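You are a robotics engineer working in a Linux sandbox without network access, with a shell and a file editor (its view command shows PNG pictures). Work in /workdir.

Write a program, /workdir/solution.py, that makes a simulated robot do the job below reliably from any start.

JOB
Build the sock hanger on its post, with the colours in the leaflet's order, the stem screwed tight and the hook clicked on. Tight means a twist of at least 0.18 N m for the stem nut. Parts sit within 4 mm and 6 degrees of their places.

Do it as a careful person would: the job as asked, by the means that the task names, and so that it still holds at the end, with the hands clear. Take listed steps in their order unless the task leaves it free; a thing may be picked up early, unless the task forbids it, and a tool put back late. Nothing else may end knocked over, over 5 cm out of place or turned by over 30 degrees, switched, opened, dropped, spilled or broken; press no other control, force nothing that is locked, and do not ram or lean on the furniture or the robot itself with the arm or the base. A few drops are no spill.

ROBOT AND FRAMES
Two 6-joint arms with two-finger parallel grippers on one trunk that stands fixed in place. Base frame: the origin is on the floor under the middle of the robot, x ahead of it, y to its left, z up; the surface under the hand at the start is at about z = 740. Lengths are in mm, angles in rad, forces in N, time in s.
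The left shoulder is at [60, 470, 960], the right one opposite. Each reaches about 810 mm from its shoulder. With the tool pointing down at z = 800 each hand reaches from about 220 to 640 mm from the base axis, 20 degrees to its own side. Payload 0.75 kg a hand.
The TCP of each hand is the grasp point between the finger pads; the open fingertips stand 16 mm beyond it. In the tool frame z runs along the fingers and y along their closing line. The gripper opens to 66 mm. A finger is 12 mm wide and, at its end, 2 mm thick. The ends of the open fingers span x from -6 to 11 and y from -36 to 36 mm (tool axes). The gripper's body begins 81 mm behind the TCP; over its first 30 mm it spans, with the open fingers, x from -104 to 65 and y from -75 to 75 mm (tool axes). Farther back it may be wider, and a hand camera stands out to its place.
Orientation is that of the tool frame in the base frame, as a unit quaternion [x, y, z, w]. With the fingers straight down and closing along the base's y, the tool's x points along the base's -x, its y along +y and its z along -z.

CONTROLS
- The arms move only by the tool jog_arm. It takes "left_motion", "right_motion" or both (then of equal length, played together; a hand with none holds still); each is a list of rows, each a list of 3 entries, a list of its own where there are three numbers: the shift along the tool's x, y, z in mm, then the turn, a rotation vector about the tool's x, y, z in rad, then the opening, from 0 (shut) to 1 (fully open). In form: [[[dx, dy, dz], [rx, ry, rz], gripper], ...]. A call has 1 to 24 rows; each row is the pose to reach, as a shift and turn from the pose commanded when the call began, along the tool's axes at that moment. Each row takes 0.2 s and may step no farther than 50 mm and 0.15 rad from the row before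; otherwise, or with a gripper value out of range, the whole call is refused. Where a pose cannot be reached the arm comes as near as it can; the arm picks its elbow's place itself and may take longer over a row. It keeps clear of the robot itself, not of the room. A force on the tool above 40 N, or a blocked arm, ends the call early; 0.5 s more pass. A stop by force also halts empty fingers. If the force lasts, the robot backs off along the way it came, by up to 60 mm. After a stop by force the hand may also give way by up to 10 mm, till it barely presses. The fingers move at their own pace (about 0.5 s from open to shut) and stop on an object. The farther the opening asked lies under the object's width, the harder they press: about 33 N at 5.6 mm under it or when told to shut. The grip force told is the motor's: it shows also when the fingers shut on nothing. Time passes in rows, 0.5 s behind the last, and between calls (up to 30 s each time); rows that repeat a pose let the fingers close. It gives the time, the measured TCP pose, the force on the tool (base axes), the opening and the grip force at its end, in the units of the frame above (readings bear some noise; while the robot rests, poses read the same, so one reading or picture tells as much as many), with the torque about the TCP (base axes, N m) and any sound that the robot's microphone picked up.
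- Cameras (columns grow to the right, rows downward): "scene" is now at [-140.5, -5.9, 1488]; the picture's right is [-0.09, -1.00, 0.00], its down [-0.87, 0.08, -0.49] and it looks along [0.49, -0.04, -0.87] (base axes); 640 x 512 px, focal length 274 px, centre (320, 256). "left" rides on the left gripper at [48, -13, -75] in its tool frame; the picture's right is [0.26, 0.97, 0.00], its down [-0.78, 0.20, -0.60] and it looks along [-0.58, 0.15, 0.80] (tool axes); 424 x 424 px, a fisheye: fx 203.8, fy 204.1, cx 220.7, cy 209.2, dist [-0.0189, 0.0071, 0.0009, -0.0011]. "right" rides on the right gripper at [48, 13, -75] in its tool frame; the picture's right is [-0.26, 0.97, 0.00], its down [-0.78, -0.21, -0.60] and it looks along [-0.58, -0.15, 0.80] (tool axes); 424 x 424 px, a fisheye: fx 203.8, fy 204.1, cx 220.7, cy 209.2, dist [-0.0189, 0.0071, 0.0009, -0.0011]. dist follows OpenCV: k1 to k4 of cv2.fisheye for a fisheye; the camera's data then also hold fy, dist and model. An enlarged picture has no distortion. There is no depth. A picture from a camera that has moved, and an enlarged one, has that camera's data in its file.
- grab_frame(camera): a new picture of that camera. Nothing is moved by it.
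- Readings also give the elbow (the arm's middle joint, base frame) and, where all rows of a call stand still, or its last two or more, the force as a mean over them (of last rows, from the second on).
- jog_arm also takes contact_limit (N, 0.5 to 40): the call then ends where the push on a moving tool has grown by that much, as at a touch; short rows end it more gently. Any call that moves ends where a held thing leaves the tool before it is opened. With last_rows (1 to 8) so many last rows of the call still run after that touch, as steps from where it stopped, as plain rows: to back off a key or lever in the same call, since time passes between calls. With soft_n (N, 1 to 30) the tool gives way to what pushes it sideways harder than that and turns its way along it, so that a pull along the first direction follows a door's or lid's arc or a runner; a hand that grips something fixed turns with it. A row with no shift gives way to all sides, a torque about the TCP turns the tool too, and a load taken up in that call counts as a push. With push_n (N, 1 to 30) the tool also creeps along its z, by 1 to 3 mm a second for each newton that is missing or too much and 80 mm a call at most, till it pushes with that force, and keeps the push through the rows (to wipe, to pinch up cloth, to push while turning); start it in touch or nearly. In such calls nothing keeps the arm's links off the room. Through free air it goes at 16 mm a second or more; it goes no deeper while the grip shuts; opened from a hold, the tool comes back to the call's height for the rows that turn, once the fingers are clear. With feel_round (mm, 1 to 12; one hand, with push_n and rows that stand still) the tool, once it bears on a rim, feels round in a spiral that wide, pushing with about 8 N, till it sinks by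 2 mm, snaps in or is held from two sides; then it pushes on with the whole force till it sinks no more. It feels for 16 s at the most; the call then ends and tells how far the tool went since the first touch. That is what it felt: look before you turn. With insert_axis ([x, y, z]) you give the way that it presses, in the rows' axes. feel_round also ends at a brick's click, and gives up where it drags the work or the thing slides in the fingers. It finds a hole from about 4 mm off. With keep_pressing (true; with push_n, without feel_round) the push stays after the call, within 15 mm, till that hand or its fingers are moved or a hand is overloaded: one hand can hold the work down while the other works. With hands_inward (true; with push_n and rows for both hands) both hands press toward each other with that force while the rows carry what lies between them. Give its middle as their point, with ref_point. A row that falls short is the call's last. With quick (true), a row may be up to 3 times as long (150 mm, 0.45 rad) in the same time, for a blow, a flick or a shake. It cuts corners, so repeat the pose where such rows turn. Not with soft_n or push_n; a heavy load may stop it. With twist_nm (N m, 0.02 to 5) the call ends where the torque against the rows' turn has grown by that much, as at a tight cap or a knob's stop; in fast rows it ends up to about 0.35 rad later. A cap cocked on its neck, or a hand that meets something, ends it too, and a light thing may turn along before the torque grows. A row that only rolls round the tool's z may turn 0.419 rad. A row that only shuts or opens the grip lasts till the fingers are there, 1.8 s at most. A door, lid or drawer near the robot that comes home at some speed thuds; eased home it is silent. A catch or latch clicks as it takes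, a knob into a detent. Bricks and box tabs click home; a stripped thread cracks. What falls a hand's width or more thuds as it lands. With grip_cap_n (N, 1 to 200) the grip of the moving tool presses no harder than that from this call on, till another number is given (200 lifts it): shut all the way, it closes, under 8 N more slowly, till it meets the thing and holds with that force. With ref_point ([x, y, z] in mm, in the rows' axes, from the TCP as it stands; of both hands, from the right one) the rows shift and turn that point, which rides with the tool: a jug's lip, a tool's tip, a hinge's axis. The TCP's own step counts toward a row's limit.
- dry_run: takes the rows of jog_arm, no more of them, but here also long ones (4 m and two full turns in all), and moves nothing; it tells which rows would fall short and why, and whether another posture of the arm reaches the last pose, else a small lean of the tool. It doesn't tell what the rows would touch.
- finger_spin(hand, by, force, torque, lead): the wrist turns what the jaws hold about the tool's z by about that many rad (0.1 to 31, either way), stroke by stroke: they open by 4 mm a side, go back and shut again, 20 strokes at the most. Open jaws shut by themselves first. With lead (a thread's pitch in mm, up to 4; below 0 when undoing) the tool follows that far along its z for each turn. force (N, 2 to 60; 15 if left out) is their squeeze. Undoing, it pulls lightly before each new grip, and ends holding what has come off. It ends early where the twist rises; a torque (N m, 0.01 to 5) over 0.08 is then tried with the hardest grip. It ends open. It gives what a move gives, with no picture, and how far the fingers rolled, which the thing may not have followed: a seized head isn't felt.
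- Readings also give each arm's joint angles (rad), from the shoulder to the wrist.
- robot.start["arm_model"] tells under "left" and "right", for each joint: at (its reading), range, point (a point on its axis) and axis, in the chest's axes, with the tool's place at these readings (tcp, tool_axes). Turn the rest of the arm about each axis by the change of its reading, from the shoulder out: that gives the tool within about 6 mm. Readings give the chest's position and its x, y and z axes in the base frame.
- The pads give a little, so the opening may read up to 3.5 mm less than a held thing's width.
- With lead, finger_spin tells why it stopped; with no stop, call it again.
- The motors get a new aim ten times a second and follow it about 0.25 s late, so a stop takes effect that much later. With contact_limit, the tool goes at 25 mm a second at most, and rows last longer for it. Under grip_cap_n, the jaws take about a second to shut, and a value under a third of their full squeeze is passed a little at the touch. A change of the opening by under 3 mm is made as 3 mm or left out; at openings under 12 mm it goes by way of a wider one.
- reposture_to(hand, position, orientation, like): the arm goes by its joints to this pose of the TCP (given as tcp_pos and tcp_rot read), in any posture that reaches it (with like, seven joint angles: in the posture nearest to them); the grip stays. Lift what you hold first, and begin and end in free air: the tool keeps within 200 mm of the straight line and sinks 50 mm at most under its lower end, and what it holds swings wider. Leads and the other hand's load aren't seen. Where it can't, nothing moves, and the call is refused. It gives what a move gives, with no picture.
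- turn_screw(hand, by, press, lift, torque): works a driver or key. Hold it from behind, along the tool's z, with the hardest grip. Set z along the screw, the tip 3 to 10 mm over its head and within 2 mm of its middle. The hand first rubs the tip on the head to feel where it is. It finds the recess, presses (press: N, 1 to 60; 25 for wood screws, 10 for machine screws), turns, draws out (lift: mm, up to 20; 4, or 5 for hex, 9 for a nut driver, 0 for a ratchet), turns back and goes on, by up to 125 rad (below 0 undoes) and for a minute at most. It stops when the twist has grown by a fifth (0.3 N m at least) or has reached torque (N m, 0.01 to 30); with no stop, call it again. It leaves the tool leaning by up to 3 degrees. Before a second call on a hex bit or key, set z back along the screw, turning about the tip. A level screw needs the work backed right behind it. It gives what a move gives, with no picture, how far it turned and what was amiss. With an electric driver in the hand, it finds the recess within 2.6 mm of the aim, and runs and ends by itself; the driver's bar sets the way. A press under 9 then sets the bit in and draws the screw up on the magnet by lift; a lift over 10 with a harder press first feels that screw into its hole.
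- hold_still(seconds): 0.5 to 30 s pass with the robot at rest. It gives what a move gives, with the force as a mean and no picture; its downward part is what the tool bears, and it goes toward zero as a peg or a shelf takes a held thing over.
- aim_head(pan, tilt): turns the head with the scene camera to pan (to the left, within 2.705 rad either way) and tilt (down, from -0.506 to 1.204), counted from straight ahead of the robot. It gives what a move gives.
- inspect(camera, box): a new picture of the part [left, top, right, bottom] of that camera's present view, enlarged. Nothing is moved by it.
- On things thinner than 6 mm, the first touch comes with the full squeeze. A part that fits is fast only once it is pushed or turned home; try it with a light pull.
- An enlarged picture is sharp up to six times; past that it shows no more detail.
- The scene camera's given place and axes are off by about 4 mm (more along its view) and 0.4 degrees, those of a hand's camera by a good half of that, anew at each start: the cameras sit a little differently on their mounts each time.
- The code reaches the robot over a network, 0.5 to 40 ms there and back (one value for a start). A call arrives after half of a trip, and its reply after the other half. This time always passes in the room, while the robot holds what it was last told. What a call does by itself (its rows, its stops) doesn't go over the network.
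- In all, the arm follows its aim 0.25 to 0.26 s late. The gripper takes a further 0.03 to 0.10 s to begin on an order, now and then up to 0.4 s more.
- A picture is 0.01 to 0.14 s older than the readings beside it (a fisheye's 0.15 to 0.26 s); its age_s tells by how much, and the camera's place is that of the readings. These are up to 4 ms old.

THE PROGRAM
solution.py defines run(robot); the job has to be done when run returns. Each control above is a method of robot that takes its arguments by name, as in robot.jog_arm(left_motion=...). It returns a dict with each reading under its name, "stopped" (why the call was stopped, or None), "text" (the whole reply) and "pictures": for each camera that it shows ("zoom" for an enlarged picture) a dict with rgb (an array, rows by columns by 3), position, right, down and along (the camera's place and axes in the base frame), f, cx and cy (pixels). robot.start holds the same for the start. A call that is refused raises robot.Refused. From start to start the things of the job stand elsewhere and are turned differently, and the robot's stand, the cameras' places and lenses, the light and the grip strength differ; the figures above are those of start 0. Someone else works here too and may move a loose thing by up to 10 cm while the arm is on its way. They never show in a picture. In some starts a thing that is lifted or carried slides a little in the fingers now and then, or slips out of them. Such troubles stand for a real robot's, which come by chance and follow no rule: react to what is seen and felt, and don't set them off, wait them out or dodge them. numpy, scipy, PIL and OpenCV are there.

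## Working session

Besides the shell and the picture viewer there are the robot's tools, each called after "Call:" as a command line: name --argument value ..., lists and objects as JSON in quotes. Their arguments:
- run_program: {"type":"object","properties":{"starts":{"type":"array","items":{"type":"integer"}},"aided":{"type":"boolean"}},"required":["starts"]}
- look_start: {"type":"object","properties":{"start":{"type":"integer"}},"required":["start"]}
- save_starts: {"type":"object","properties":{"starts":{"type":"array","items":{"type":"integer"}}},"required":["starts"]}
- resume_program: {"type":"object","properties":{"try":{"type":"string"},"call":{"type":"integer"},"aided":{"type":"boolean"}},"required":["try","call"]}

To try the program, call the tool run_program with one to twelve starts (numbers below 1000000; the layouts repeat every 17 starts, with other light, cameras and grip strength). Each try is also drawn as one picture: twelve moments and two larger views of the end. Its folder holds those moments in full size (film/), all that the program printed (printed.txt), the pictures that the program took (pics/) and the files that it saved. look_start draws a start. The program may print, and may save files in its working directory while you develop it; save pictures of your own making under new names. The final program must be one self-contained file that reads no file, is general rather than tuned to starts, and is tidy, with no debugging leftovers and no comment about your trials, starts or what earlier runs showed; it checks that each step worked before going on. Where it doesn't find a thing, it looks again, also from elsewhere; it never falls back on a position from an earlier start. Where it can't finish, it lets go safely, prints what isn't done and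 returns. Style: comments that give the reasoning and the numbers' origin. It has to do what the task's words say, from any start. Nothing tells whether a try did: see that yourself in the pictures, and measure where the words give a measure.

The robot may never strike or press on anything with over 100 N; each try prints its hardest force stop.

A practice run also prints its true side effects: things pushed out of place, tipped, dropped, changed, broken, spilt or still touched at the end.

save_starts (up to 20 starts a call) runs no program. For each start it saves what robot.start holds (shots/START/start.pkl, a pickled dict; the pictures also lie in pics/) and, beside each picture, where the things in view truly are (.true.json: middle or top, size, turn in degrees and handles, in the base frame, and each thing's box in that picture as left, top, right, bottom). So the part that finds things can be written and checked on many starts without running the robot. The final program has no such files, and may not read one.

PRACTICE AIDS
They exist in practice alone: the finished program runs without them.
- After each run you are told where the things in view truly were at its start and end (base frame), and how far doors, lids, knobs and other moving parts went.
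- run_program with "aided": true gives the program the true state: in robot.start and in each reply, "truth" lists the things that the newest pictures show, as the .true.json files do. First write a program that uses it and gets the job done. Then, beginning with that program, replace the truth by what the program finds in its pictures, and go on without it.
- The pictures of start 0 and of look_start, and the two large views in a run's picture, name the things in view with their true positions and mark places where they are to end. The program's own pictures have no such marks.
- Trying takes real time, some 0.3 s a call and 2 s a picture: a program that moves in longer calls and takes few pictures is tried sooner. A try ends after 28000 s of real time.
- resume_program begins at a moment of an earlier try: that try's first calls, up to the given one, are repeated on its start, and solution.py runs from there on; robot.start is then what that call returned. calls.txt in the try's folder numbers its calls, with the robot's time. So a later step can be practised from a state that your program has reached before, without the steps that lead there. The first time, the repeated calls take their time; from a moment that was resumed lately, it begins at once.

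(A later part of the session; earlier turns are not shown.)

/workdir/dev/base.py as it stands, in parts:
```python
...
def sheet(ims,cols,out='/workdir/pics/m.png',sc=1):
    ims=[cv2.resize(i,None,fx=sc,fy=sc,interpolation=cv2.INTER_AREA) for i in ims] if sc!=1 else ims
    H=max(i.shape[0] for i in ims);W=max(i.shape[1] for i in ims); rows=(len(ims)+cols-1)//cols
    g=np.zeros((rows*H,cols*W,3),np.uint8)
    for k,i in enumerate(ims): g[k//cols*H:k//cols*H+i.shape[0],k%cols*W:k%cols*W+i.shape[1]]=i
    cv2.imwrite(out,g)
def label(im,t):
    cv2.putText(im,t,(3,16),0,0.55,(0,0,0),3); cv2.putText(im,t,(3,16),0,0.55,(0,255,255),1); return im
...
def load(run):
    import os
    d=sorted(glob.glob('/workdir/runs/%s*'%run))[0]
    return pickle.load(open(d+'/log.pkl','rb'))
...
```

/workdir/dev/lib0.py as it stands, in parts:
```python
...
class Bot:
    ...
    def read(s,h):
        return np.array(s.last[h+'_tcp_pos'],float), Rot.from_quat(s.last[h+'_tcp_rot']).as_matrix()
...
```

```bash
cd /workdir; cat dev/inject.py dev/spy.py dev/base.py dev/resume.py; cat src/d_parts.py
```

```text
# ---- practice only: let each part fall once while it is carried ----
import random
RNG = random.Random()
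real_pick, real_send, real_regroup, real_persist, real_run = pick, Hand.send, regroup, persist, run
def pick(world, thing, planner):
    if not hasattr(thing, 'fuse'): thing.fuse = RNG.randint(12, 40)
    real_pick(world, thing, planner)
def send(hand, poses, **o):
    t = hand.load
    if t is None or getattr(t, 'fuse', None) is None or t.mounted or hand.opening > 0: return real_send(hand, poses, **o)
    if t.fuse >= min(len(poses), 20):
        if t.fuse >= len(poses): t.fuse -= len(poses); return real_send(hand, poses, **o)
        t.fuse -= 20; return real_send(hand, poses[:20], **o) or send(hand, poses[20:], **o)
    k, t.fuse = t.fuse, None
    chunk = list(poses[:k + 3]); chunk += [chunk[-1]] * (k + 3 - len(chunk)); rows = hand.rows(np.array(chunk))
    for row in rows[hand.name + '_motion'][k:]: row[2] = min(1, (hand.width + 14) / 66)
    hand.link.call('jog_arm', **rows); hand.command = chunk[-1]; hand.grip(0); hand.grip(0)
    say('DROP', t.name, (hand.at @ t.held)[:3, 3].round(), hand.width); WORLD[0].dropped = t
    return 'the held thing left the tool'
Hand.send = send
def regroup(world, keep=True):
    real_regroup(world, keep)
    if getattr(world, 'dropped', None):
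        t, world.dropped = world.dropped, None
        note('drop', name=t.name, view=pack(world.look(list(itertools.product((260, 720), (-430, 430), (TABLE, 830))), 0)))
        snap(world, 'dropped')
def persist(world, step, *a):
    try: return real_persist(world, step, *a)
    except MISHAPS as trouble:
        if step is not mount and step is not clear_away: raise
        say('LOST', a[0].name, trouble); real_regroup(world, False)
def run(robot):
    RNG.seed(str(robot.start['left_tcp_pos'])); real_run(robot)


# ---- development logging ----
import pickle, traceback
np.set_printoptions(precision=2, suppress=True, linewidth=200)
LOG = []
def note(tag, **k): LOG.append(dict(tag=tag, **k))
def pack(v):
    d = {k: x for k, x in v.__dict__.items() if k not in ('smooth', '_likeness', 'hiders')}
    d['own'] = [(WORLD[0].hands[int(norm(WORLD[0].hands[1].at - T) < 1e-6)].width, T) for _, T in v.hiders]
    d['rgb'] = v.rgb.astype(np.uint8)
    return d
def fmt(d): return '%s mm %s deg' % (np.round(d[:3], 2), np.round(d[3:] / DEG, 2))
def save(): pickle.dump(LOG, open('log.pkl', 'wb'))
WORLD = []
SAY = open('say.txt', 'w', 1)
def say(*a): print('%4.0f' % WORLD[0].link.reply['time_s'], *a, file=SAY)
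def gname(g):
    z = g.T[:3, 2]; p = apply(g.T, [3, 0, 10]); return '[%.0f,%.0f/%+.0f%s]' % (p[0], p[2], np.arctan2(z[0], -z[2]) / DEG, 't' if g.T[0, 0] < 0 else 'o')
class Counted:
    """Counts the robot's calls, so that a try can be resumed."""
    def __init__(s, robot, start=None, n=0): s.robot, s.start, s.Refused, s.n = robot, start or robot.start, robot.Refused, n
    def __getattr__(s, name):
        def call(**k):
            r = getattr(s.robot, name)(**k); s.n += 1
            if name not in ('inspect', 'grab_frame'): s.last = s.n
            return r
        return call
HAND_KEYS = ('errors', 'fix', 'lead', 'command', 'opening', 'seat', 'mount')
def snap(W, label, **more):
    R = W.link.robot
    start = {k: v for k, v in R.start.items() if k not in ('pictures', 'text', 'truth')}
    start['pictures'] = {c: {**p, 'rgb': np.shape(p['rgb'])} for c, p in R.start['pictures'].items()}
    note('snap', label=label, call=R.n, start=start, head_fix=W.head_fix, more=more, time=W.link.reply['time_s'],
         heard=W.link.heard, things=[(t.name, t.T, t.held, t.mounted, t.racked, t.plan and t.plan.spot) for t in W.things],
         hands=[({k: np.copy(getattr(h, k)) if getattr(h, k) is not None else None for k in HAND_KEYS}, h.load and W.things.index(h.load), h.grasp and dict(h.grasp.__dict__)) for h in W.hands])
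    save()
def restore(robot, S):
    start = dict(S['start']); start['pictures'] = {c: {**p, 'rgb': np.zeros(p['rgb'], np.uint8)} for c, p in start['pictures'].items()}
    W = World(Counted(robot, start, S['call'])); WORLD.append(W); W.head_fix = S['head_fix']
    W.link.heard = S.get('heard', '')
    for t, row in zip(W.things, S['things']):
        assert t.name == row[0]
        t.T, t.held, t.mounted = row[1:4]
        if len(row) > 4: t.plan = Plan(0, None, None, row[5])
        if t in W.arms and (row[4] is False or not isinstance(row[4], (bool, type(None)))): t.racked, t.rests = False, LOOSE_ARM_RESTS
    for h, (d, load, grasp) in zip(W.hands, S['hands']):
        h.__dict__.update(d); h.opening = float(h.opening); h.load = load and W.things[load]; h.grasp = grasp and Grasp(**grasp)
    W.link.call('hold_still', seconds=0.5)
    return W
import glob, pickle, json, sys, time
for _f in sorted(glob.glob('/workdir/src/[a-y]_*.py')): exec(compile(open(_f).read(),_f,'exec'))
np.set_printoptions(precision=2, suppress=True, linewidth=200)
def draw(view, items, hiders=(), sc=1):
    im=view.rgb.astype(np.uint8)[:,:,::-1].copy()
    if sc!=1: im=cv2.resize(im,None,fx=sc,fy=sc,interpolation=cv2.INTER_CUBIC)
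    for shape,T in items:
        t=Trace(shape,T,view,hiders)
        for (u,v),k in zip((t.uv+0.5)*sc-0.5,t.kind):
            cv2.circle(im,(int(u*16),int(v*16)),12,[(255,0,0),(0,0,255),(0,255,0)][k],-1,cv2.LINE_AA,4)
    return im
def sheet(ims,cols,out='/workdir/pics/m.png',sc=1):
    ims=[cv2.resize(i,None,fx=sc,fy=sc,interpolation=cv2.INTER_AREA) for i in ims] if sc!=1 else ims
    H=max(i.shape[0] for i in ims);W=max(i.shape[1] for i in ims); rows=(len(ims)+cols-1)//cols
    g=np.zeros((rows*H,cols*W,3),np.uint8)
    for k,i in enumerate(ims): g[k//cols*H:k//cols*H+i.shape[0],k%cols*W:k%cols*W+i.shape[1]]=i
    cv2.imwrite(out,g)
def label(im,t):
    cv2.putText(im,t,(3,16),0,0.55,(0,0,0),3); cv2.putText(im,t,(3,16),0,0.55,(0,255,255),1); return im
def reading(r,h): return pose(Rotation.from_quat(r[h+'_tcp_rot']).as_matrix(), r[h+'_tcp_pos'])
def fmt(d): return '%s mm %s deg'%(np.round(d[:3],2),np.round(d[3:]/DEG,2))
def measure(make, x0, data, iters=4, sigma=1.5, hiders=None):
    """data: list of [views, T]; shape parameters x and poses are fitted together"""
    x=np.array(x0,float)
    for it in range(iters):
        S=make(x); A=np.eye(len(x))*1e-2; b=np.zeros(len(x))
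        for n,d in enumerate(data):
            hd=hiders[n] if hiders else ()
            f=refine(S,d[1],d[0],d[1],d[2] if len(d)>2 else spread(10,10),hd,sigmas=(4,2,sigma)); d[1]=f.T
            Js=[];Gs=[];es=[];ws=[]
            for v in d[0]:
                t=Trace(S,f.T,v,hd)
                if len(t.P)<5: continue
                t.search(10); off,sure,J=t.residuals(f.T,sigma*(2 if it<iters-2 else 1))
                G=np.zeros((len(off),len(x)))
                for k in range(len(x)):
                    y=x.copy(); y[k]+=0.01
                    P2=make(y).edges(apply(inv(f.T),v.camera[:3,3]))[0] if False else CACHE(make,y).edges(apply(inv(f.T),v.camera[:3,3]))[0]
                    from scipy.spatial import cKDTree
                    dd,ii=cKDTree(P2).query(t.P); dP=(P2[ii]-t.P)/0.01; dP[dd>0.05]=0
                    G[:,k]=((dP@f.T[:3,:3].T)*J[:,:3]).sum(1)
                Js.append(J);Gs.append(G);es.append(off);ws.append(sure)
            J=np.vstack(Js);G=np.vstack(Gs);e=np.concatenate(es);w=np.concatenate(ws)[:,None]
            Hp=np.linalg.inv(J.T@(J*w)+np.linalg.inv(d[2] if len(d)>2 else spread(10,10)))
            A+=G.T@(G*w)-G.T@(J*w)@Hp@J.T@(G*w); b+=G.T@(w[:,0]*e)-G.T@(J*w)@Hp@J.T@(w[:,0]*e)
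        x+=np.linalg.solve(A,b)
    print('x',x,'sd',np.sqrt(np.diag(np.linalg.inv(A))))
    return x
_c={}
def CACHE(make,y):
    k=(id(make),tuple(y))
    if k not in _c: _c[k]=make(y)
    return _c[k]
def unpack(d):
    v=View.__new__(View); v.__dict__.update(d); v.rgb=d['rgb'].astype(np.float32); v.smooth=cv2.GaussianBlur(v.rgb,(0,0),0.9); v._likeness={}; v.hiders=[(gripper_shape(round(w)),T) for w,T in d.get('own',[])]; return v
def load(run):
    import os
    d=sorted(glob.glob('/workdir/runs/%s*'%run))[0]
    return pickle.load(open(d+'/log.pkl','rb'))
def scatter(series,W=420,H=330,title=''):
    im=np.full((H,W,3),255,np.uint8); A=np.vstack([np.c_[x,y] for x,y,c in series if len(x)]); lo,hi=A.min(0),A.max(0); lo,hi=lo-(hi-lo)*.05-1e-6,hi+(hi-lo)*.05+1e-6
    P=lambda x,y:(int((x-lo[0])/(hi[0]-lo[0])*W),int(H-(y-lo[1])/(hi[1]-lo[1])*H))
    for k in(0,1):
        st=10**np.floor(np.log10((hi[k]-lo[k])/3)); st*=5 if (hi[k]-lo[k])/st>20 else 2 if (hi[k]-lo[k])/st>10 else 1
        for t in np.arange(np.ceil(lo[k]/st),hi[k]/st)*st:
            a,b=(P(t,lo[1]),P(t,hi[1])) if k==0 else (P(lo[0],t),P(hi[0],t))
            cv2.line(im,a,b,(120,)*3 if abs(t)<1e-9 else (220,)*3); cv2.putText(im,'%g'%t,(a[0]+1,a[1]-2),0,.38,(0,0,0))
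    for x,y,c in series:
        for a,b in zip(x,y): cv2.circle(im,P(a,b),3,c,-1)
    cv2.putText(im,title,(40,14),0,.5,(0,0,0)); cv2.rectangle(im,(0,0),(W-1,H-1),(0,0,0)); return im

def note(*a,**k): pass
def pack(v): return None
def say(*a): pass
# resume.py RUN LABEL experiment.py : build with the snapshot embedded as STATE
import sys, glob, pickle, base64, zlib, subprocess
d = sorted(glob.glob('/workdir/runs/%s*' % sys.argv[1]))[0]
snaps = [e for e in pickle.load(open(d + '/log.pkl', 'rb')) if e['tag'] == 'snap']
print([(e['label'], e['call'], round(e['time'])) for e in snaps])
S = [e for e in snaps if e["label"] == sys.argv[2]][int(sys.argv[4]) if len(sys.argv) > 4 else -1]
open('/tmp/state.py', 'w').write("\nimport base64, zlib\nSTATE = pickle.loads(zlib.decompress(base64.b64decode(%r)))\n" % base64.b64encode(zlib.compress(pickle.dumps(S))))
subprocess.run(['python3', '/workdir/dev/build.py', '/workdir/dev/spy.py', '/tmp/state.py', sys.argv[3]], check=True)
print('try', d.split('/')[-1], 'call', S['call']); print(''.join(open(d + '/calls.txt').readlines()[max(0, S['call'] - 2):S['call'] + 1]))


# ---------------------------------------------------------------------------
# The parts; their sizes are fitted to enlarged pictures from several sides
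# ---------------------------------------------------------------------------

TABLE = 740.0
TABLE_FRONT, TABLE_SIDE = 230.0, 650.0    # from the post that is screwed to it to the table's edges
HUB_LEVEL = 823.0             # the hub's top face, which is the origin of its frame
SOCKET_RADIUS, SOCKET_HALF = 30.55, 6.27
BOSS_TOP, STUD_RADIUS, STUD_TOP = 14.4, 3.85, 48.0
# A peg arm's origin lies on its tenon's axis, level with the bar's underside; x runs along the bar.
BAR_END, BAR_TOP, BAR_HALF, TENON = 138.0, 14.0, 6.0, 22.0
TENON_CORNERS = np.array(list(itertools.product((-BAR_HALF, BAR_HALF), (-BAR_HALF, BAR_HALF), [-TENON])))
STAR_RADIUS = SOCKET_RADIUS + BAR_END
# Disc, nut and hook have their origin at the mouth of their hole and z along it.
DISC_RADIUS, DISC_PLATE, DISC_BOSS, DISC_TOP = 40.0, 3.6, 14.0, 18.0
NUT_RADIUS, NUT_BODY, NUT_COLLAR, NUT_TOP = 14.2, (20.0, 46.0), 52.0, 66.0
CAP_RADIUS, CAP_TOP, WIRE_RADIUS, LOOP_RADIUS, LOOP_MIDDLE = 9.0, 22.0, 3.7, 20.4, 66.5
COLOURS = ("blue", "green", "yellow", "pink")


def hub_shape():
    hub = Shape("white")
    hub.prism(polygon(8, 41 / np.cos(22.5 * DEG), 22.5 * DEG), -20, 0, edges="ts")
    hub.cylinder(15.9, 0, BOSS_TOP).cylinder(STUD_RADIUS, BOSS_TOP, STUD_TOP, edges="st")
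    for k in range(8):
        square = polygon(4, SOCKET_HALF * 2 ** 0.5, 45 * DEG) + [SOCKET_RADIUS, 0]
        square = apply(rot_z(k * 45 * DEG), np.c_[square, np.zeros(4)])
        for a, b in zip(square, np.roll(square, 1, 0)):
            hub.line(a, b, unit(square.mean(0) - (a + b) / 2))
    return hub


def post_shape():
    """The cup that holds the hub, and the foot plate under it, in the hub's frame."""
    post = Shape("wood").prism(polygon(8, 50 / np.cos(22.5 * DEG), 22.5 * DEG), -83, -20, edges="")
    return post.box((-56, 56), (-56, 56), (-83, -72), edges="")


def arm_shape(colour, top_glance=0.2):
    arm = Shape(colour, 1.2)
    arm.top_glance = top_glance
    arm.rounded_box((-BAR_HALF, BAR_END), (-BAR_HALF, BAR_HALF), (0, BAR_TOP), 0.8)
    arm.rounded_box((-BAR_HALF, BAR_HALF), (-BAR_HALF, BAR_HALF), (-TENON, 1.5), 0.8, (2, 1))
    arm.painted = 2
    for x in (69, 123):                                   # the two clothes pegs
        arm.box((x - 7, x + 7), (-10, 10), (-58, -3), edges="")
    return arm


def rack_shape():
    """The stretch of a rack that belongs to one peg arm, in that arm's frame."""
    rack = Shape("wood").box((-19, 19), (-22, 22), (-72, -1.5), edges="")
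    return rack.box((-26, 96), (-22, 22), (-72, -60), edges="")


def board_shape():
    """The small board with two upright pins that lies about on the table."""
    board = Shape("red wood").box((-35, 35), (-75, 75), (0, 8), edges="t")
    board.painted = 1
    for y in (-40, 40):
        board.cylinder(4, 8, 23, shift(y=y), "")
    return board


def leaflet_shape():
    """An A3 sheet that leans back by 30 degrees, and the room under it; x runs up the sheet from its foot."""
    sheet = Shape("white", 5.0).box((0, 300), (-212, 212), (-2, 0), edges="t")
    sheet.painted = 1
    return sheet.solid([(x, y, z) for x, z in ((7, -12), (280, -12), (75, -130)) for y in (-200, 200)])


def disc_shape():
    disc = Shape("white").cylinder(DISC_RADIUS, 0, DISC_PLATE, edges="bt")
    return disc.cylinder(DISC_BOSS, DISC_PLATE, DISC_TOP, edges="ts").ring(4.4, DISC_TOP, hole=True)


def nut_shape():
    nut = Shape("teal", 1.0).cylinder(10.9, 0, NUT_BODY[0], edges="bs").ring(3.8, 0, hole=True)
    nut.cylinder(NUT_RADIUS, *NUT_BODY, edges="s").ring(13.7, NUT_BODY[0]).ring(13.7, NUT_BODY[1])
    return nut.cylinder(8.4, NUT_BODY[1], NUT_COLLAR, edges="ts").cylinder(3.9, NUT_COLLAR, NUT_TOP, edges="ts")


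def hook_shape():
    """The wire leaves the cap along z, bends off towards x and curls back over the axis."""
    hook = Shape("white", 1.0).cylinder(CAP_RADIUS, 0, CAP_TOP)
    a = np.linspace(60, 302, 10) * DEG
    wire = np.vstack([CAP_TOP * EZ, 35.7 * EZ, LOOP_MIDDLE * EZ + LOOP_RADIUS * np.c_[np.sin(a), 0 * a, -np.cos(a)]])
    for a, b in zip(wire, wire[1:]):
        along = unit(b - a)
        hook.cylinder(WIRE_RADIUS, 0, norm(b - a), pose(np.c_[np.cross(EY, along), EY, along], a), "s")
    return hook


@functools.lru_cache(None)
def gripper_shape(width):
    """Fingers, rail, wrist and both cameras in the tool frame, as the other hand's camera shows them."""
    gripper = Shape("white", halo=1.5)
    levels = ((16, (-1.4, 8), (0, 2)), (-55, (-30, 26), (6.8, 28)), (-75, (-30, 26), (6.8, 35)))
    for s in (1, -1):
        gripper.solid([(x, s * (width / 2 + y), z) for z, xs, ys in levels for x in xs for y in ys])
    gripper.box((-24, 24), (-77, 77), (-104, -77), edges="")
    gripper.box((-42, 30), (-40, 40), (-200, -77), edges="")
    gripper.box((-112, -42), (-24, 24), (-142, -90), edges="")
    return gripper.box((30, 64), (-25, 25), (-100, -78), edges="")


def fingertip_shape(width):
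    """The last 25 mm of both fingers, exactly enough to tell how the hand's own camera sits."""
    tips = Shape("black", 0.8)
    for s in (1, -1):
        end, root = ([(x, s * (width / 2 + y), z) for x in xs for y in ys[::int(np.sign(x))]]
                     for z, xs, ys in ((15.5, (-1.4, 8), (0, 2)), (-9.5, (-10.1, 12.3), (2.4, 15))))
        for k in range(4):
            tips.line(end[k - 1], end[k]).line(end[k], root[k])
        tips.solid(end + root)
    return tips


HUB, POST, RACK, BOARD = hub_shape(), post_shape(), rack_shape(), board_shape()
DISC, NUT, HOOK = disc_shape(), nut_shape(), hook_shape()
LEAFLET, LEAFLET_LEAN = leaflet_shape(), rot_y(-60 * DEG)
# The table's top, the black platform and the arms' feet on it.
FURNITURE = Shape("wood").box((-500, 1200), (-900, 900), (500, TABLE), edges="")
FURNITURE.box((-500, 175), (-900, 900), (TABLE, 835), edges="")
FURNITURE.box((-40, 140), (395, 545), (835, 1000), edges="").box((-40, 140), (-545, -395), (835, 1000), edges="")
# The robot keeps a fingertip some 75 mm from the middle of its other wrist, hence the wide end.
FOREARM_SHAPE = Shape("white").box((-45, 45), (-45, 45), (-40, FOREARM), edges="")
FOREARM_SHAPE.cylinder(58, FOREARM - 55, FOREARM + 55, edges="")
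ARMS = {colour: arm_shape(colour) for colour in COLOURS}
# Against the light, a bar's top face loses its colour even when seen from 30 degrees above.
GLARING_ARMS = {colour: arm_shape(colour, 0.5) for colour in COLOURS}

# The ways each part can lie: a pose, and the turns about the vertical that make a difference.
ALL_ROUND = np.arange(0, 360, 10) * DEG
HUB_RESTS = [(shift(z=HUB_LEVEL), [0.0])]
RACK_LEVEL, DROOP = 809.5, 2 * DEG            # in a rack an arm droops, and points away from the robot
RACK_RESTS = [(shift(z=RACK_LEVEL) @ rot_y(DROOP), np.arange(-75, 76, 5) * DEG)]
# On the table an arm stands on its pegs or lies on either side.
LOOSE_ARM_RESTS = [(shift(z=TABLE + z) @ rot_x(roll * DEG), np.arange(0, 360, 6) * DEG)
                   for z, roll in ((58, 0), (8, 90), (8, -90))]
BOARD_RESTS = [(shift(z=TABLE), np.arange(0, 180, 6) * DEG)]
DISC_RESTS = [(shift(z=TABLE), [0.0])]
NUT_RESTS = [(shift(z=TABLE + NUT_RADIUS) @ rot_y(90 * DEG), ALL_ROUND)]
HOOK_RESTS = [(shift(z=TABLE + CAP_RADIUS + 1) @ rot_y(94 * DEG) @ rot_z(s * 90 * DEG), ALL_ROUND) for s in (1, -1)]
```

```bash
cd /workdir; cat > dev/d1.py <<'EOF'
exec(open('/workdir/dev/base.py').read())
run=sys.argv[1]; ims=[]
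for k,e in enumerate([e for e in load(run) if e['tag']=='drop']):
    ims.append(label(cv2.resize(e['view']['rgb'][:,:,::-1].copy(),None,fx=1,fy=1),'%d %s'%(k,e['name'])))
print(ims[0].shape,len(ims))
sheet(ims,3,sc=float(sys.argv[2]))
EOF
python3 dev/d1.py 038_start341 0.8; grep -E "TROUBLE|DROP|LOST" runs/038_start341/say.txt | cut -c1-150
```

```text
(512, 640, 3) 11
 103 DROP stem nut [ 650. -540.  779.] 0.0
 103 TROUBLE the right arm was stopped: the held thing left the tool 
 147 DROP hook [ 548. -427.  818.] 0.0
 147 TROUBLE the right arm was stopped: the held thing left the tool 
 188 DROP blue peg arm [447.  93. 882.] 0.0
 188 TROUBLE the left arm was stopped: the held thing left the tool 
 262 TROUBLE the blue peg arm has slid in the fingers 
 517 TROUBLE the cameras do not find the blue peg arm over its seat 
 573 TROUBLE the cameras do not find the blue peg arm over its seat 
 660 TROUBLE the blue peg arm has slid in the fingers 
 671 TROUBLE the other hand cannot take the blue peg arm 
 671 LOST blue peg arm the other hand cannot take the blue peg arm
 736 DROP blue peg arm [481. -32. 848.] 10.9
 736 TROUBLE the right arm was stopped: the held thing left the tool 
 764 TROUBLE the blue peg arm has slid in the fingers 
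 911 DROP green peg arm [454.  24. 857.] 0.0
 911 TROUBLE the left arm was stopped: the held thing left the tool 
1103 DROP green peg arm [ 418.   64. 1002.] 0.0
1103 TROUBLE the right arm was stopped: the held thing left the tool 
1120 TROUBLE no hand can get at the green peg arm 
1136 TROUBLE no hand can get at the green peg arm 
1147 TROUBLE no hand can get at the green peg arm 
1159 TROUBLE no hand can get at the green peg arm 
1170 TROUBLE no hand can get at the green peg arm 
1170 LOST green peg arm no hand can get at the green peg arm
1203 DROP yellow peg arm [427. 215. 873.] 0.0
1203 TROUBLE the left arm was stopped: the held thing left the tool 
1241 TROUBLE the left arm was stopped: stopped in row 8 (left hand): the held thing left the tool; the commanded pose is now the measured one 
1706 TROUBLE the yellow peg arm does not go into its place 
1848 TROUBLE the yellow peg arm has slid in the fingers 
1935 TROUBLE the yellow peg arm has slid in the fingers 
1954 TROUBLE the other hand cannot take the yellow peg arm 
1954 LOST yellow peg arm the other hand cannot take the yellow peg arm
1999 DROP yellow peg arm [ 371. -381.  901.] 0.0
1999 TROUBLE the right arm was stopped: the held thing left the tool 
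2088 TROUBLE the yellow peg arm could not be gripped 
2173 TROUBLE the yellow peg arm could not be gripped 
2259 TROUBLE the yellow peg arm could not be gripped 
2350 TROUBLE the yellow peg arm could not be gripped 
2445 TROUBLE the yellow peg arm could not be gripped 
2445 LOST yellow peg arm the yellow peg arm could not be gripped
2486 DROP pink peg arm [ 391.  -49. 1023.] 0.0
2486 TROUBLE the left arm was stopped: the held thing left the tool 
2545 TROUBLE no hand can get at the pink peg arm 
2560 TROUBLE no hand can get at the pink peg arm 
2571 TROUBLE no hand can get at the pink peg arm 
2582 TROUBLE no hand can get at the pink peg arm 
2594 TROUBLE no hand can get at the pink peg arm 
2594 LOST pink peg arm no hand can get at the pink peg arm
2628 DROP pink peg arm [ 483. -108.  897.] 0.0
2628 TROUBLE the right arm was stopped: the held thing left the tool 
2808 DROP disc [490. 145. 821.] 0.0
2808 TROUBLE the left arm was stopped: the held thing left the tool 
```

View /workdir/pics/m.png

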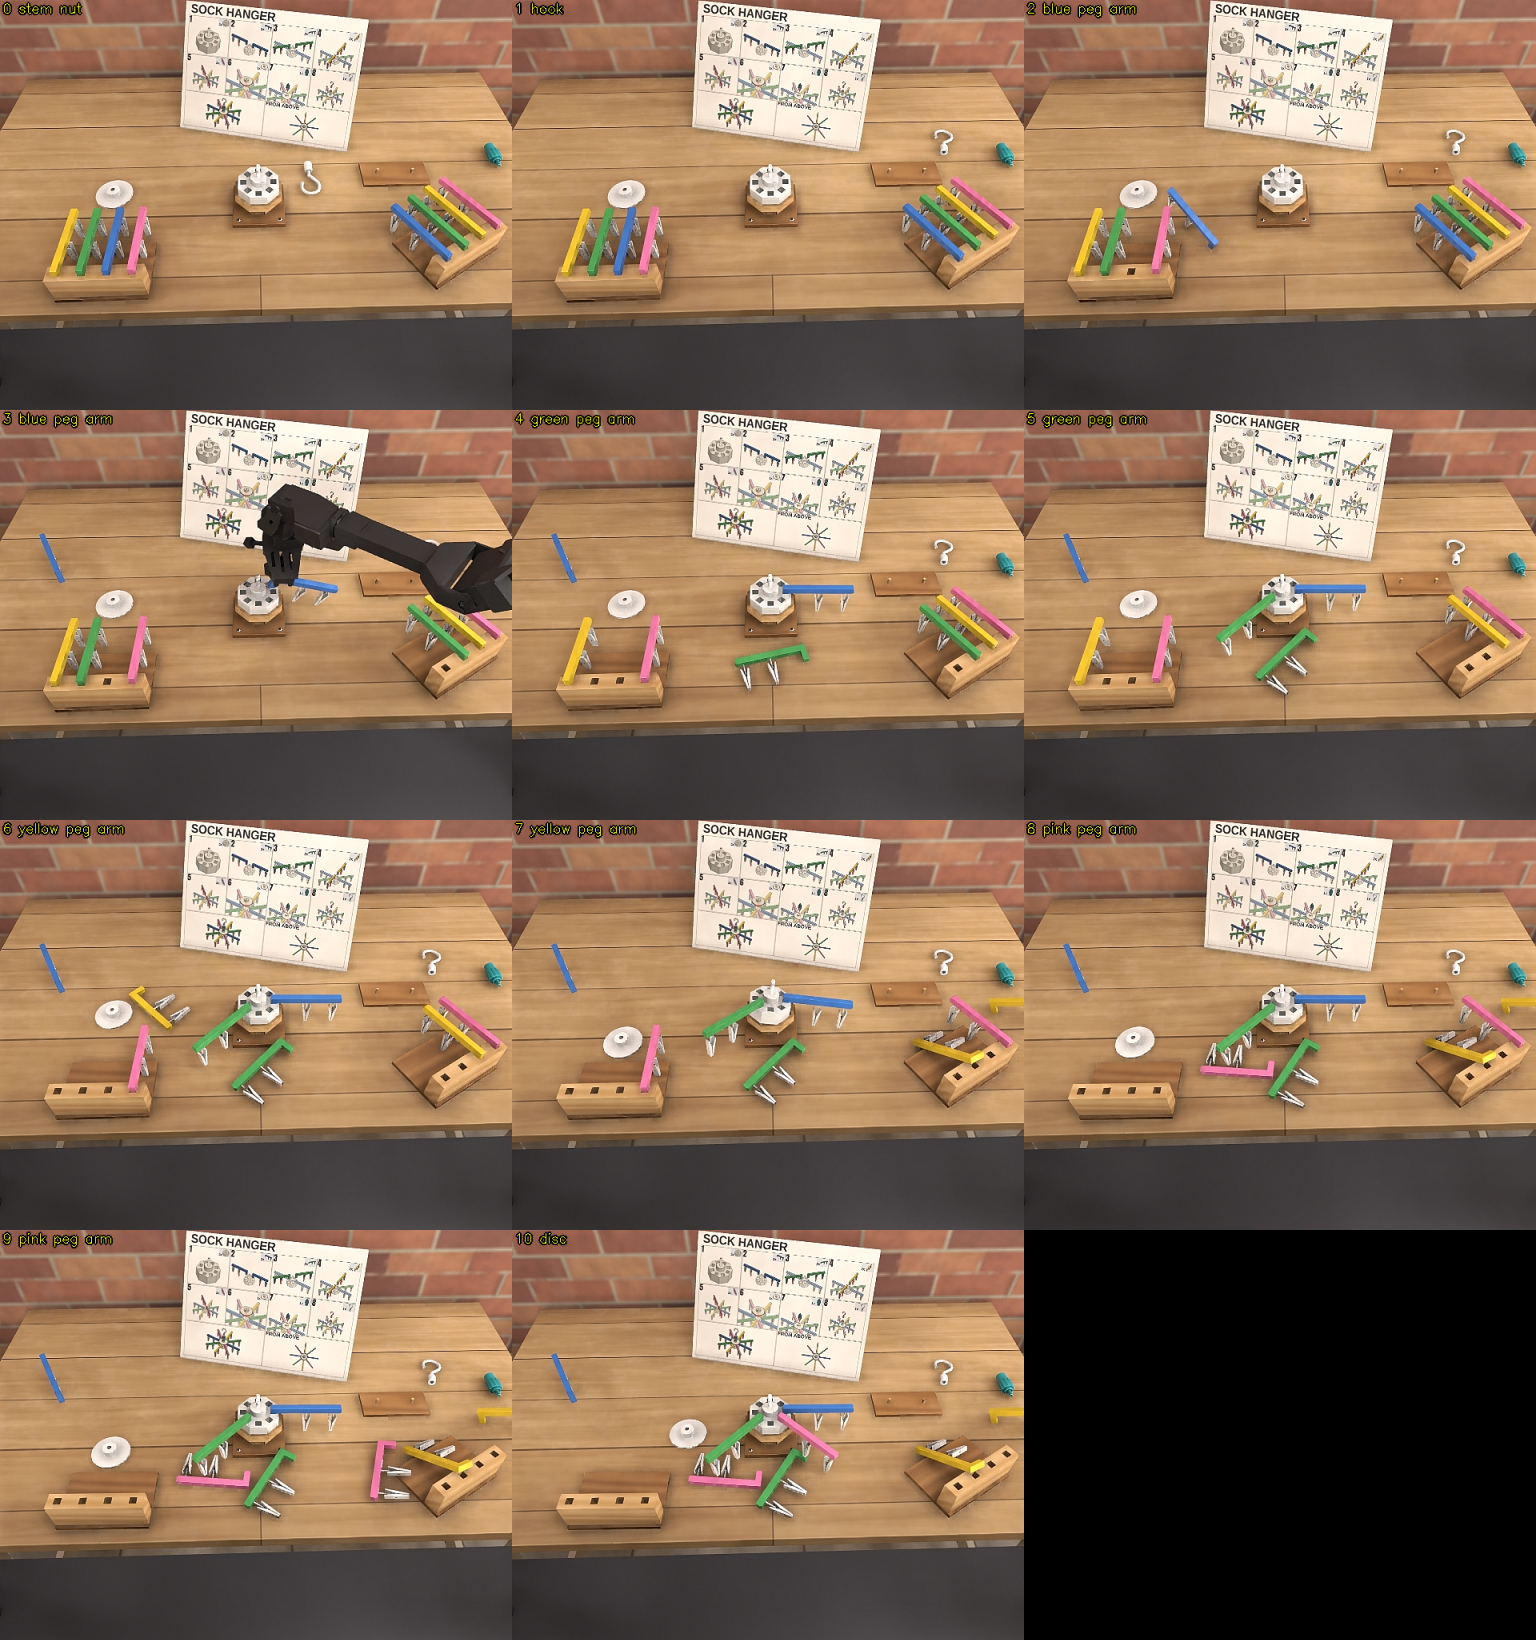

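```bash
cd /workdir; awk '$1>=170 && $1<=672' runs/038_start341/say.txt | cut -c1-200 | head -120
```

```text
 173 sight blue peg arm 2 0.80 [1.68 0.06 1.08] mm [ 1.01  1.12 -0.74] deg
 179 close left width 10.9 [1.47 1.33 1.86] mm [-0.14  0.51  0.04] deg
 181   rack 1689 0.91 0.45 [6.6, -6.2, -2.2]
 183 way 4 [1.01 1.12 1.21 1.32 1.44 1.59 1.81]
 186 HEARD thud None
 188 DROP blue peg arm [447.  93. 882.] 0.0
 188 TROUBLE the left arm was stopped: the held thing left the tool 
 203 plan blue peg arm left [3,9/-20t] 1.2 
 213 sight blue peg arm 2 0.64 [-13.89  -4.07  25.92] mm [ 18.69 -19.64   7.52] deg
 213 plan blue peg arm left [3,9/-20t] 1.2 
 218 sight blue peg arm 2 0.75 [-0.78 -2.28 -1.71] mm [0.39 0.   0.04] deg
 224 close left width 10.9 [ 0.88  1.83 -2.04] mm [-0.46 -0.02 -0.11] deg
 226 way 4 [0.98 1.09 1.18 1.29 1.3  1.41 1.78]
 234 watch 0 15
 245 measure [0.73 0.47 0.8  0.64] [ 37 113 361 395] tool [ 0.69 -0.21 -0.37] mm [-0.34 -0.14  0.11] deg part [0.3  0.67 0.26] mm [ 1.7  -0.62 -0.09] deg
 245 slid 0.48 113 [ 1.01 -1.06  0.95] mm [ 0.99 -1.06  0.32] deg
 245 measure [0.73 0.47 0.8  0.64] [ 37 113 366 395] tool [ 0.69 -0.21 -0.37] mm [-0.35 -0.14  0.11] deg part [0.15 0.85 0.88] mm [ 0.7  -0.57 -0.32] deg
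 245 watch 75 45
 262 measure [0.66 0.74 0.8  0.79] [ 51  90 368 393] tool [ 0.26 -0.23  0.48] mm [-0.32 -1.82  0.43] deg part [-3.39 10.17 13.35] mm [12.5   1.52  0.96] deg
 262 TROUBLE the blue peg arm has slid in the fingers 
 294 plan blue peg arm left [3,9/-20t] 1.0 
 301 sight blue peg arm 2 0.70 [6.1  5.71 1.63] mm [ 3.94 -1.36  3.09] deg
 308 close left width 10.9 [ 1.61  0.85 -2.95] mm [-0.35  0.21 -0.24] deg
 310 way 4 [0.98 1.09 1.18 1.29 1.3  1.41 1.78]
 318 watch 0 15
 329 measure [0.71 0.49 0.8  0.64] [ 41 119 390 385] tool [ 0.83  0.57 -0.4 ] mm [-0.95 -0.68  0.02] deg part [ 0.25 -2.13 -0.8 ] mm [-0.45 -1.01 -0.97] deg
 329 slid 0.50 123 [ 0.5  -1.07  2.06] mm [1.31 2.47 1.03] deg
 329 measure [0.71 0.47 0.8  0.64] [ 41 120 390 386] tool [ 0.88  0.59 -0.29] mm [-0.9  -0.4  -0.01] deg part [-0.08 -0.09  0.8 ] mm [ 1.88 -1.25 -0.5 ] deg
 329 watch 75 35
 348 measure [0.69 0.61 0.8  0.79] [ 41 124 392 407] tool [0.86 0.74 0.04] mm [ 0.06 -0.73  0.31] deg part [-0.9  -3.9   0.76] mm [-1.1  -0.18 -0.46] deg
 354 measure [0.77 0.64 0.8  0.79] [ 77 114 394 393] tool [ 0.09 -0.25 -0.7 ] mm [-0.6  -0.06 -0.09] deg part [ 0.08  2.67 -0.05] mm [1.23 0.15 0.06] deg
 354 watch 120 15
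 363 measure2 [0.65 0.54 0.79 0.78] [113 144 391 370] tool [ 0.36 -0.28 -0.7 ] mm [-0.17  0.18 -0.04] deg part [-0.02 -0.68 -0.12] mm [-1.12  0.1  -0.23] deg
 363 slid 0.56 157 [-1.33 -0.15  1.43] mm [-0.51  1.31  0.21] deg
 363 measure2 [0.65 0.55 0.79 0.78] [110 153 392 370] tool [ 0.14 -1.04  0.43] mm [ 0.09  0.08 -0.02] deg part [-0.06 -0.51  0.19] mm [-0.1   0.03 -0.03] deg
 372 measure [0.78 0.51 0.8  0.77] [ 77 136 394 370] tool [-0.13  1.02  0.17] mm [ 0.59  0.57 -0.19] deg part [ 0.16 -1.24  0.02] mm [-0.73 -0.26  0.57] deg
 372 slid 0.53 143 [-0.74  0.25 -0.12] mm [-0.07 -0.14  0.05] deg
 372 measure [0.78 0.51 0.8  0.77] [ 77 137 394 370] tool [-0.13  1.02  0.17] mm [ 0.59  0.57 -0.19] deg part [ 0.13 -2.03 -0.02] mm [-0.85 -0.25  0.53] deg
 372 watch 15 15
 386 measure2 [0.5  0.59 0.77 0.63] [145 190 371 375] tool [ 3.93 -0.04 -1.5 ] mm [ 0.02 -0.28 -0.41] deg part [ 0.5   0.12 -0.94] mm [ 0.14 -0.22 -0.09] deg
 392 measure [0.71 0.6  0.8  0.64] [ 37 179 390 384] tool [-4.37  0.17  1.25] mm [0.04 0.2  0.43] deg part [-0.09 -0.17  0.31] mm [ 0.1  -0.6  -0.24] deg
 392 watch 60 15
 402 measure2 [0.58 0.36 0.63 0.77] [183 120 387 388] tool [-1.77  1.04 -1.97] mm [-0.18  0.21  0.55] deg part [-0.02  0.67 -0.74] mm [0.33 0.13 0.25] deg
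 402 slid 0.39 110 [ 1.67  0.31 -0.88] mm [-0.16 -0.03  0.53] deg
 402 measure2 [0.57 0.38 0.63 0.77] [179 114 387 388] tool [-1.75  2.08 -2.51] mm [-0.33  0.38  0.6 ] deg part [-0.01  1.07 -0.96] mm [0.24 0.19 0.25] deg
 402 watch 345 15
 417 measure2 [0.17 0.47 0.64 0.62] [ 66 120 394 367] tool [2.1  0.26 0.4 ] mm [ 0.07 -0.21 -0.49] deg part [ 0.24  0.26 -0.  ] mm [ 0.14 -0.17 -0.14] deg
 417 slid 0.47 117 [-0.23 -1.17 -0.38] mm [0.4  0.   0.52] deg
 417 measure2 [0.17 0.47 0.64 0.62] [ 66 120 394 367] tool [2.13 0.09 0.16] mm [ 0.09 -0.22 -0.48] deg part [ 0.26  0.19 -0.11] mm [ 0.15 -0.17 -0.13] deg
 431 watch 120 25
 438 measure2 [0.59 0.43 0.63 0.78] [184 189 386 375] tool [-7.36  1.11 -6.59] mm [ 0.08 -0.97 -0.5 ] deg part [ 0.04  1.24 -2.28] mm [ 1.06 -0.03  0.02] deg
 438 slid 0.48 166 [-1.61 -0.13 -0.34] mm [-0.74 -0.71  0.09] deg
 438 measure2 [0.59 0.43 0.63 0.78] [185 190 386 376] tool [-7.34  0.03 -6.75] mm [ 0.09 -1.03 -0.49] deg part [ 0.02  0.13 -2.3 ] mm [ 0.31 -0.02 -0.14] deg
 448   corner [ 12.36   2.81 -14.19] mm [0. 0. 0.] deg
 451   corner [  9.79   3.96 -18.25] mm [0. 0. 0.] deg
 454   corner [ 11.95  -1.9  -21.31] mm [0. 0. 0.] deg
 455   corner [ 12.    -2.08 -21.17] mm [0. 0. 0.] deg
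 455   deep [11.54  1.88  0.75] mm [ 1.1  -0.39 -0.45] deg
 456 measure [0.79 0.24 0.81 0.78] [109  65 393 358] tool [ 0.36 -0.42 -0.53] mm [-0.92  0.13 -0.03] deg part [0.03 0.91 1.55] mm [-1.29 -0.05  1.31] deg
 456 slid 0.59 16 [-0.57 -1.42 -0.62] mm [ 0.09 -5.22 -0.68] deg
 456 measure [0.79 0.3  0.81 0.78] [109  36 391 360] tool [ 0.48 -0.38 -0.46] mm [-0.92  0.06 -0.19] deg part [ 0.24 -0.33  1.88] mm [-4.26 -0.59  1.  ] deg
 456 watch 60 45
 466 measure [0.78 0.53 0.81 0.8 ] [110  39 391 354] tool [ 0.45 -0.26  0.41] mm [-0.19  0.02 -0.1 ] deg part [-0.26  1.92 -0.6 ] mm [ 4.94 -0.2  -0.15] deg
 466 slid 0.49 45 [-1.21 -0.02 -1.27] mm [  0.38 -12.84  -1.55] deg
 466 measure [0.78 0.48 0.8  0.79] [108  38 392 362] tool [ 0.15 -0.27 -0.49] mm [-1.08 -0.23  0.4 ] deg part [0.44 0.26 4.03] mm [-8.   -0.72  0.21] deg
 474 way 5 [0.98 1.09 1.18 1.29 1.3  1.41 1.78]
 479 watch 0 15
 489 measure [0.71 0.48 0.8  0.63] [ 35 114 376 395] tool [ 0.7   0.23 -0.18] mm [-0.21  0.06  0.07] deg part [0.76 2.28 0.02] mm [ 2.34 -0.49 -0.24] deg
 489 slid 0.48 112 [-0.42 -1.38  0.56] mm [ 0.62 -1.76  0.34] deg
 489 measure [0.71 0.48 0.8  0.63] [ 35 114 376 395] tool [ 0.7   0.23 -0.18] mm [-0.21  0.06  0.06] deg part [0.59 0.78 0.54] mm [ 0.63 -0.41 -0.58] deg
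 489 watch 60 15
 505 measure [0.69 0.38 0.8  0.78] [ 36 115 374 387] tool [0.5  0.36 0.04] mm [ 0.21 -0.41  0.14] deg part [ 0.11  1.32 -0.4 ] mm [ 1.55  0.02 -0.23] deg
 505 slid 0.36 98 [ 1.9  -0.1   0.53] mm [-0.24 -1.34  0.64] deg
 505 measure [0.7  0.39 0.8  0.78] [ 35 114 374 387] tool [0.5  0.36 0.  ] mm [ 0.18 -0.43  0.15] deg part [ 0.16  2.41 -0.27] mm [ 0.29  0.11 -0.46] deg
 505 watch 120 25
 517 measure [0.7  0.44 0.8  0.78] [ 35 183 374 382] tool [0.58 0.42 0.12] mm [ 0.35 -0.01  0.11] deg part [ 0.18  1.25 -0.2 ] mm [ 1.66  0.12 -0.03] deg
 517 slid 0.45 147 [-4.04 -0.84 -0.54] mm [-0.14 -1.75  0.26] deg
 517 measure [0.7  0.44 0.8  0.78] [ 35 183 374 381] tool [0.57 0.42 0.12] mm [ 0.32 -0.05  0.11] deg part [-0.09 -3.89 -0.18] mm [ 0.06  0.18 -0.38] deg
 517 TROUBLE the cameras do not find the blue peg arm over its seat 
 533 way 4 [0.98 1.09 1.18 1.29 1.3  1.41 1.78]
 535 watch 0 15
 545 measure [0.71 0.44 0.8  0.62] [ 36 113 377 389] tool [ 0.64  0.61 -0.13] mm [-0.27 -0.32  0.07] deg part [ 0.77  1.86 -0.01] mm [ 2.34 -0.67 -0.04] deg
 545 slid 0.45 113 [-0.58 -1.45  0.73] mm [ 0.66 -1.54  0.73] deg
 545 measure [0.71 0.44 0.8  0.62] [ 37 113 378 389] tool [ 0.64  0.62 -0.14] mm [-0.34 -0.32  0.07] deg part [0.47 0.46 0.73] mm [ 0.91 -0.6  -0.38] deg
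 545 watch 60 15
 561 measure [0.67 0.27 0.8  0.78] [ 37 105 376 389] tool [ 0.75  0.39 -0.4 ] mm [-0.36 -0.56  0.13] deg part [0.3  2.33 0.13] mm [ 2.43  0.2  -0.01] deg
 561 slid 0.30 94 [2.69 0.2  0.43] mm [-0.44 -1.41  0.59] deg
 561 measure [0.68 0.27 0.8  0.78] [ 38 104 376 389] tool [ 0.77  0.37 -0.15] mm [-0.04 -0.39  0.12] deg part [-0.01  3.3  -0.1 ] mm [ 0.59  0.09 -0.5 ] deg
 561 watch 120 25
 573 measure [0.7  0.45 0.8  0.78] [ 35 133 379 383] tool [0.78 0.41 0.08] mm [ 0.24 -0.15  0.09] deg part [ 0.04  0.95 -0.03] mm [ 1.61  0.03 -0.01] deg
 573 slid 0.45 133 [-3.36  0.04  0.84] mm [-0.06 -2.12  0.66] deg
 573 measure [0.69 0.45 0.8  0.78] [ 36 134 379 383] tool [0.78 0.43 0.13] mm [ 0.19 -0.1   0.08] deg part [-0.5  -3.42  1.22] mm [-0.27  0.09 -0.49] deg
 573 TROUBLE the cameras do not find the blue peg arm over its seat 
 609 plan blue peg arm left [3,9/-20t] 1.0 
 616 sight blue peg arm 2 0.73 [ 1.51  1.7  -5.83] mm [-1.4   0.87 -0.63] deg
 622 close left width 10.9 [ 1.66  0.38 -1.92] mm [-0.1   0.28  0.08] deg
 624 way 4 [0.98 1.09 1.18 1.29 1.3  1.41 1.78]
 632 watch 0 15
 643 measure [0.73 0.46 0.8  0.63] [ 39 116 391 394] tool [ 0.82  0.67 -0.67] mm [-0.87 -0.4   0.06] deg part [ 0.15 -2.43  0.89] mm [-1.05 -0.74 -0.75] deg
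 643 slid 0.47 118 [ 1.1  -1.    0.18] mm [1.15 2.59 0.6 ] deg
 643 measure [0.72 0.46 0.8  0.63] [ 40 116 391 394] tool [ 0.81  0.67 -0.64] mm [-0.87 -0.41  0.06] deg part [0.25 0.27 0.85] mm [ 1.44 -0.88 -0.22] deg
 643 watch 75 45
 660 measure [0.66 0.72 0.79 0.78] [ 52  97 392 395] tool [0.24 0.81 0.01] mm [-0.96 -2.12  0.52] deg part [-2.83  4.66 12.82] mm [10.3   1.84  0.08] deg
 660 TROUBLE the blue peg arm has slid in the fingers 
 671 TROUBLE the other hand cannot take the blue peg arm 
 671 LOST blue peg arm the other hand cannot take the blue peg arm
```

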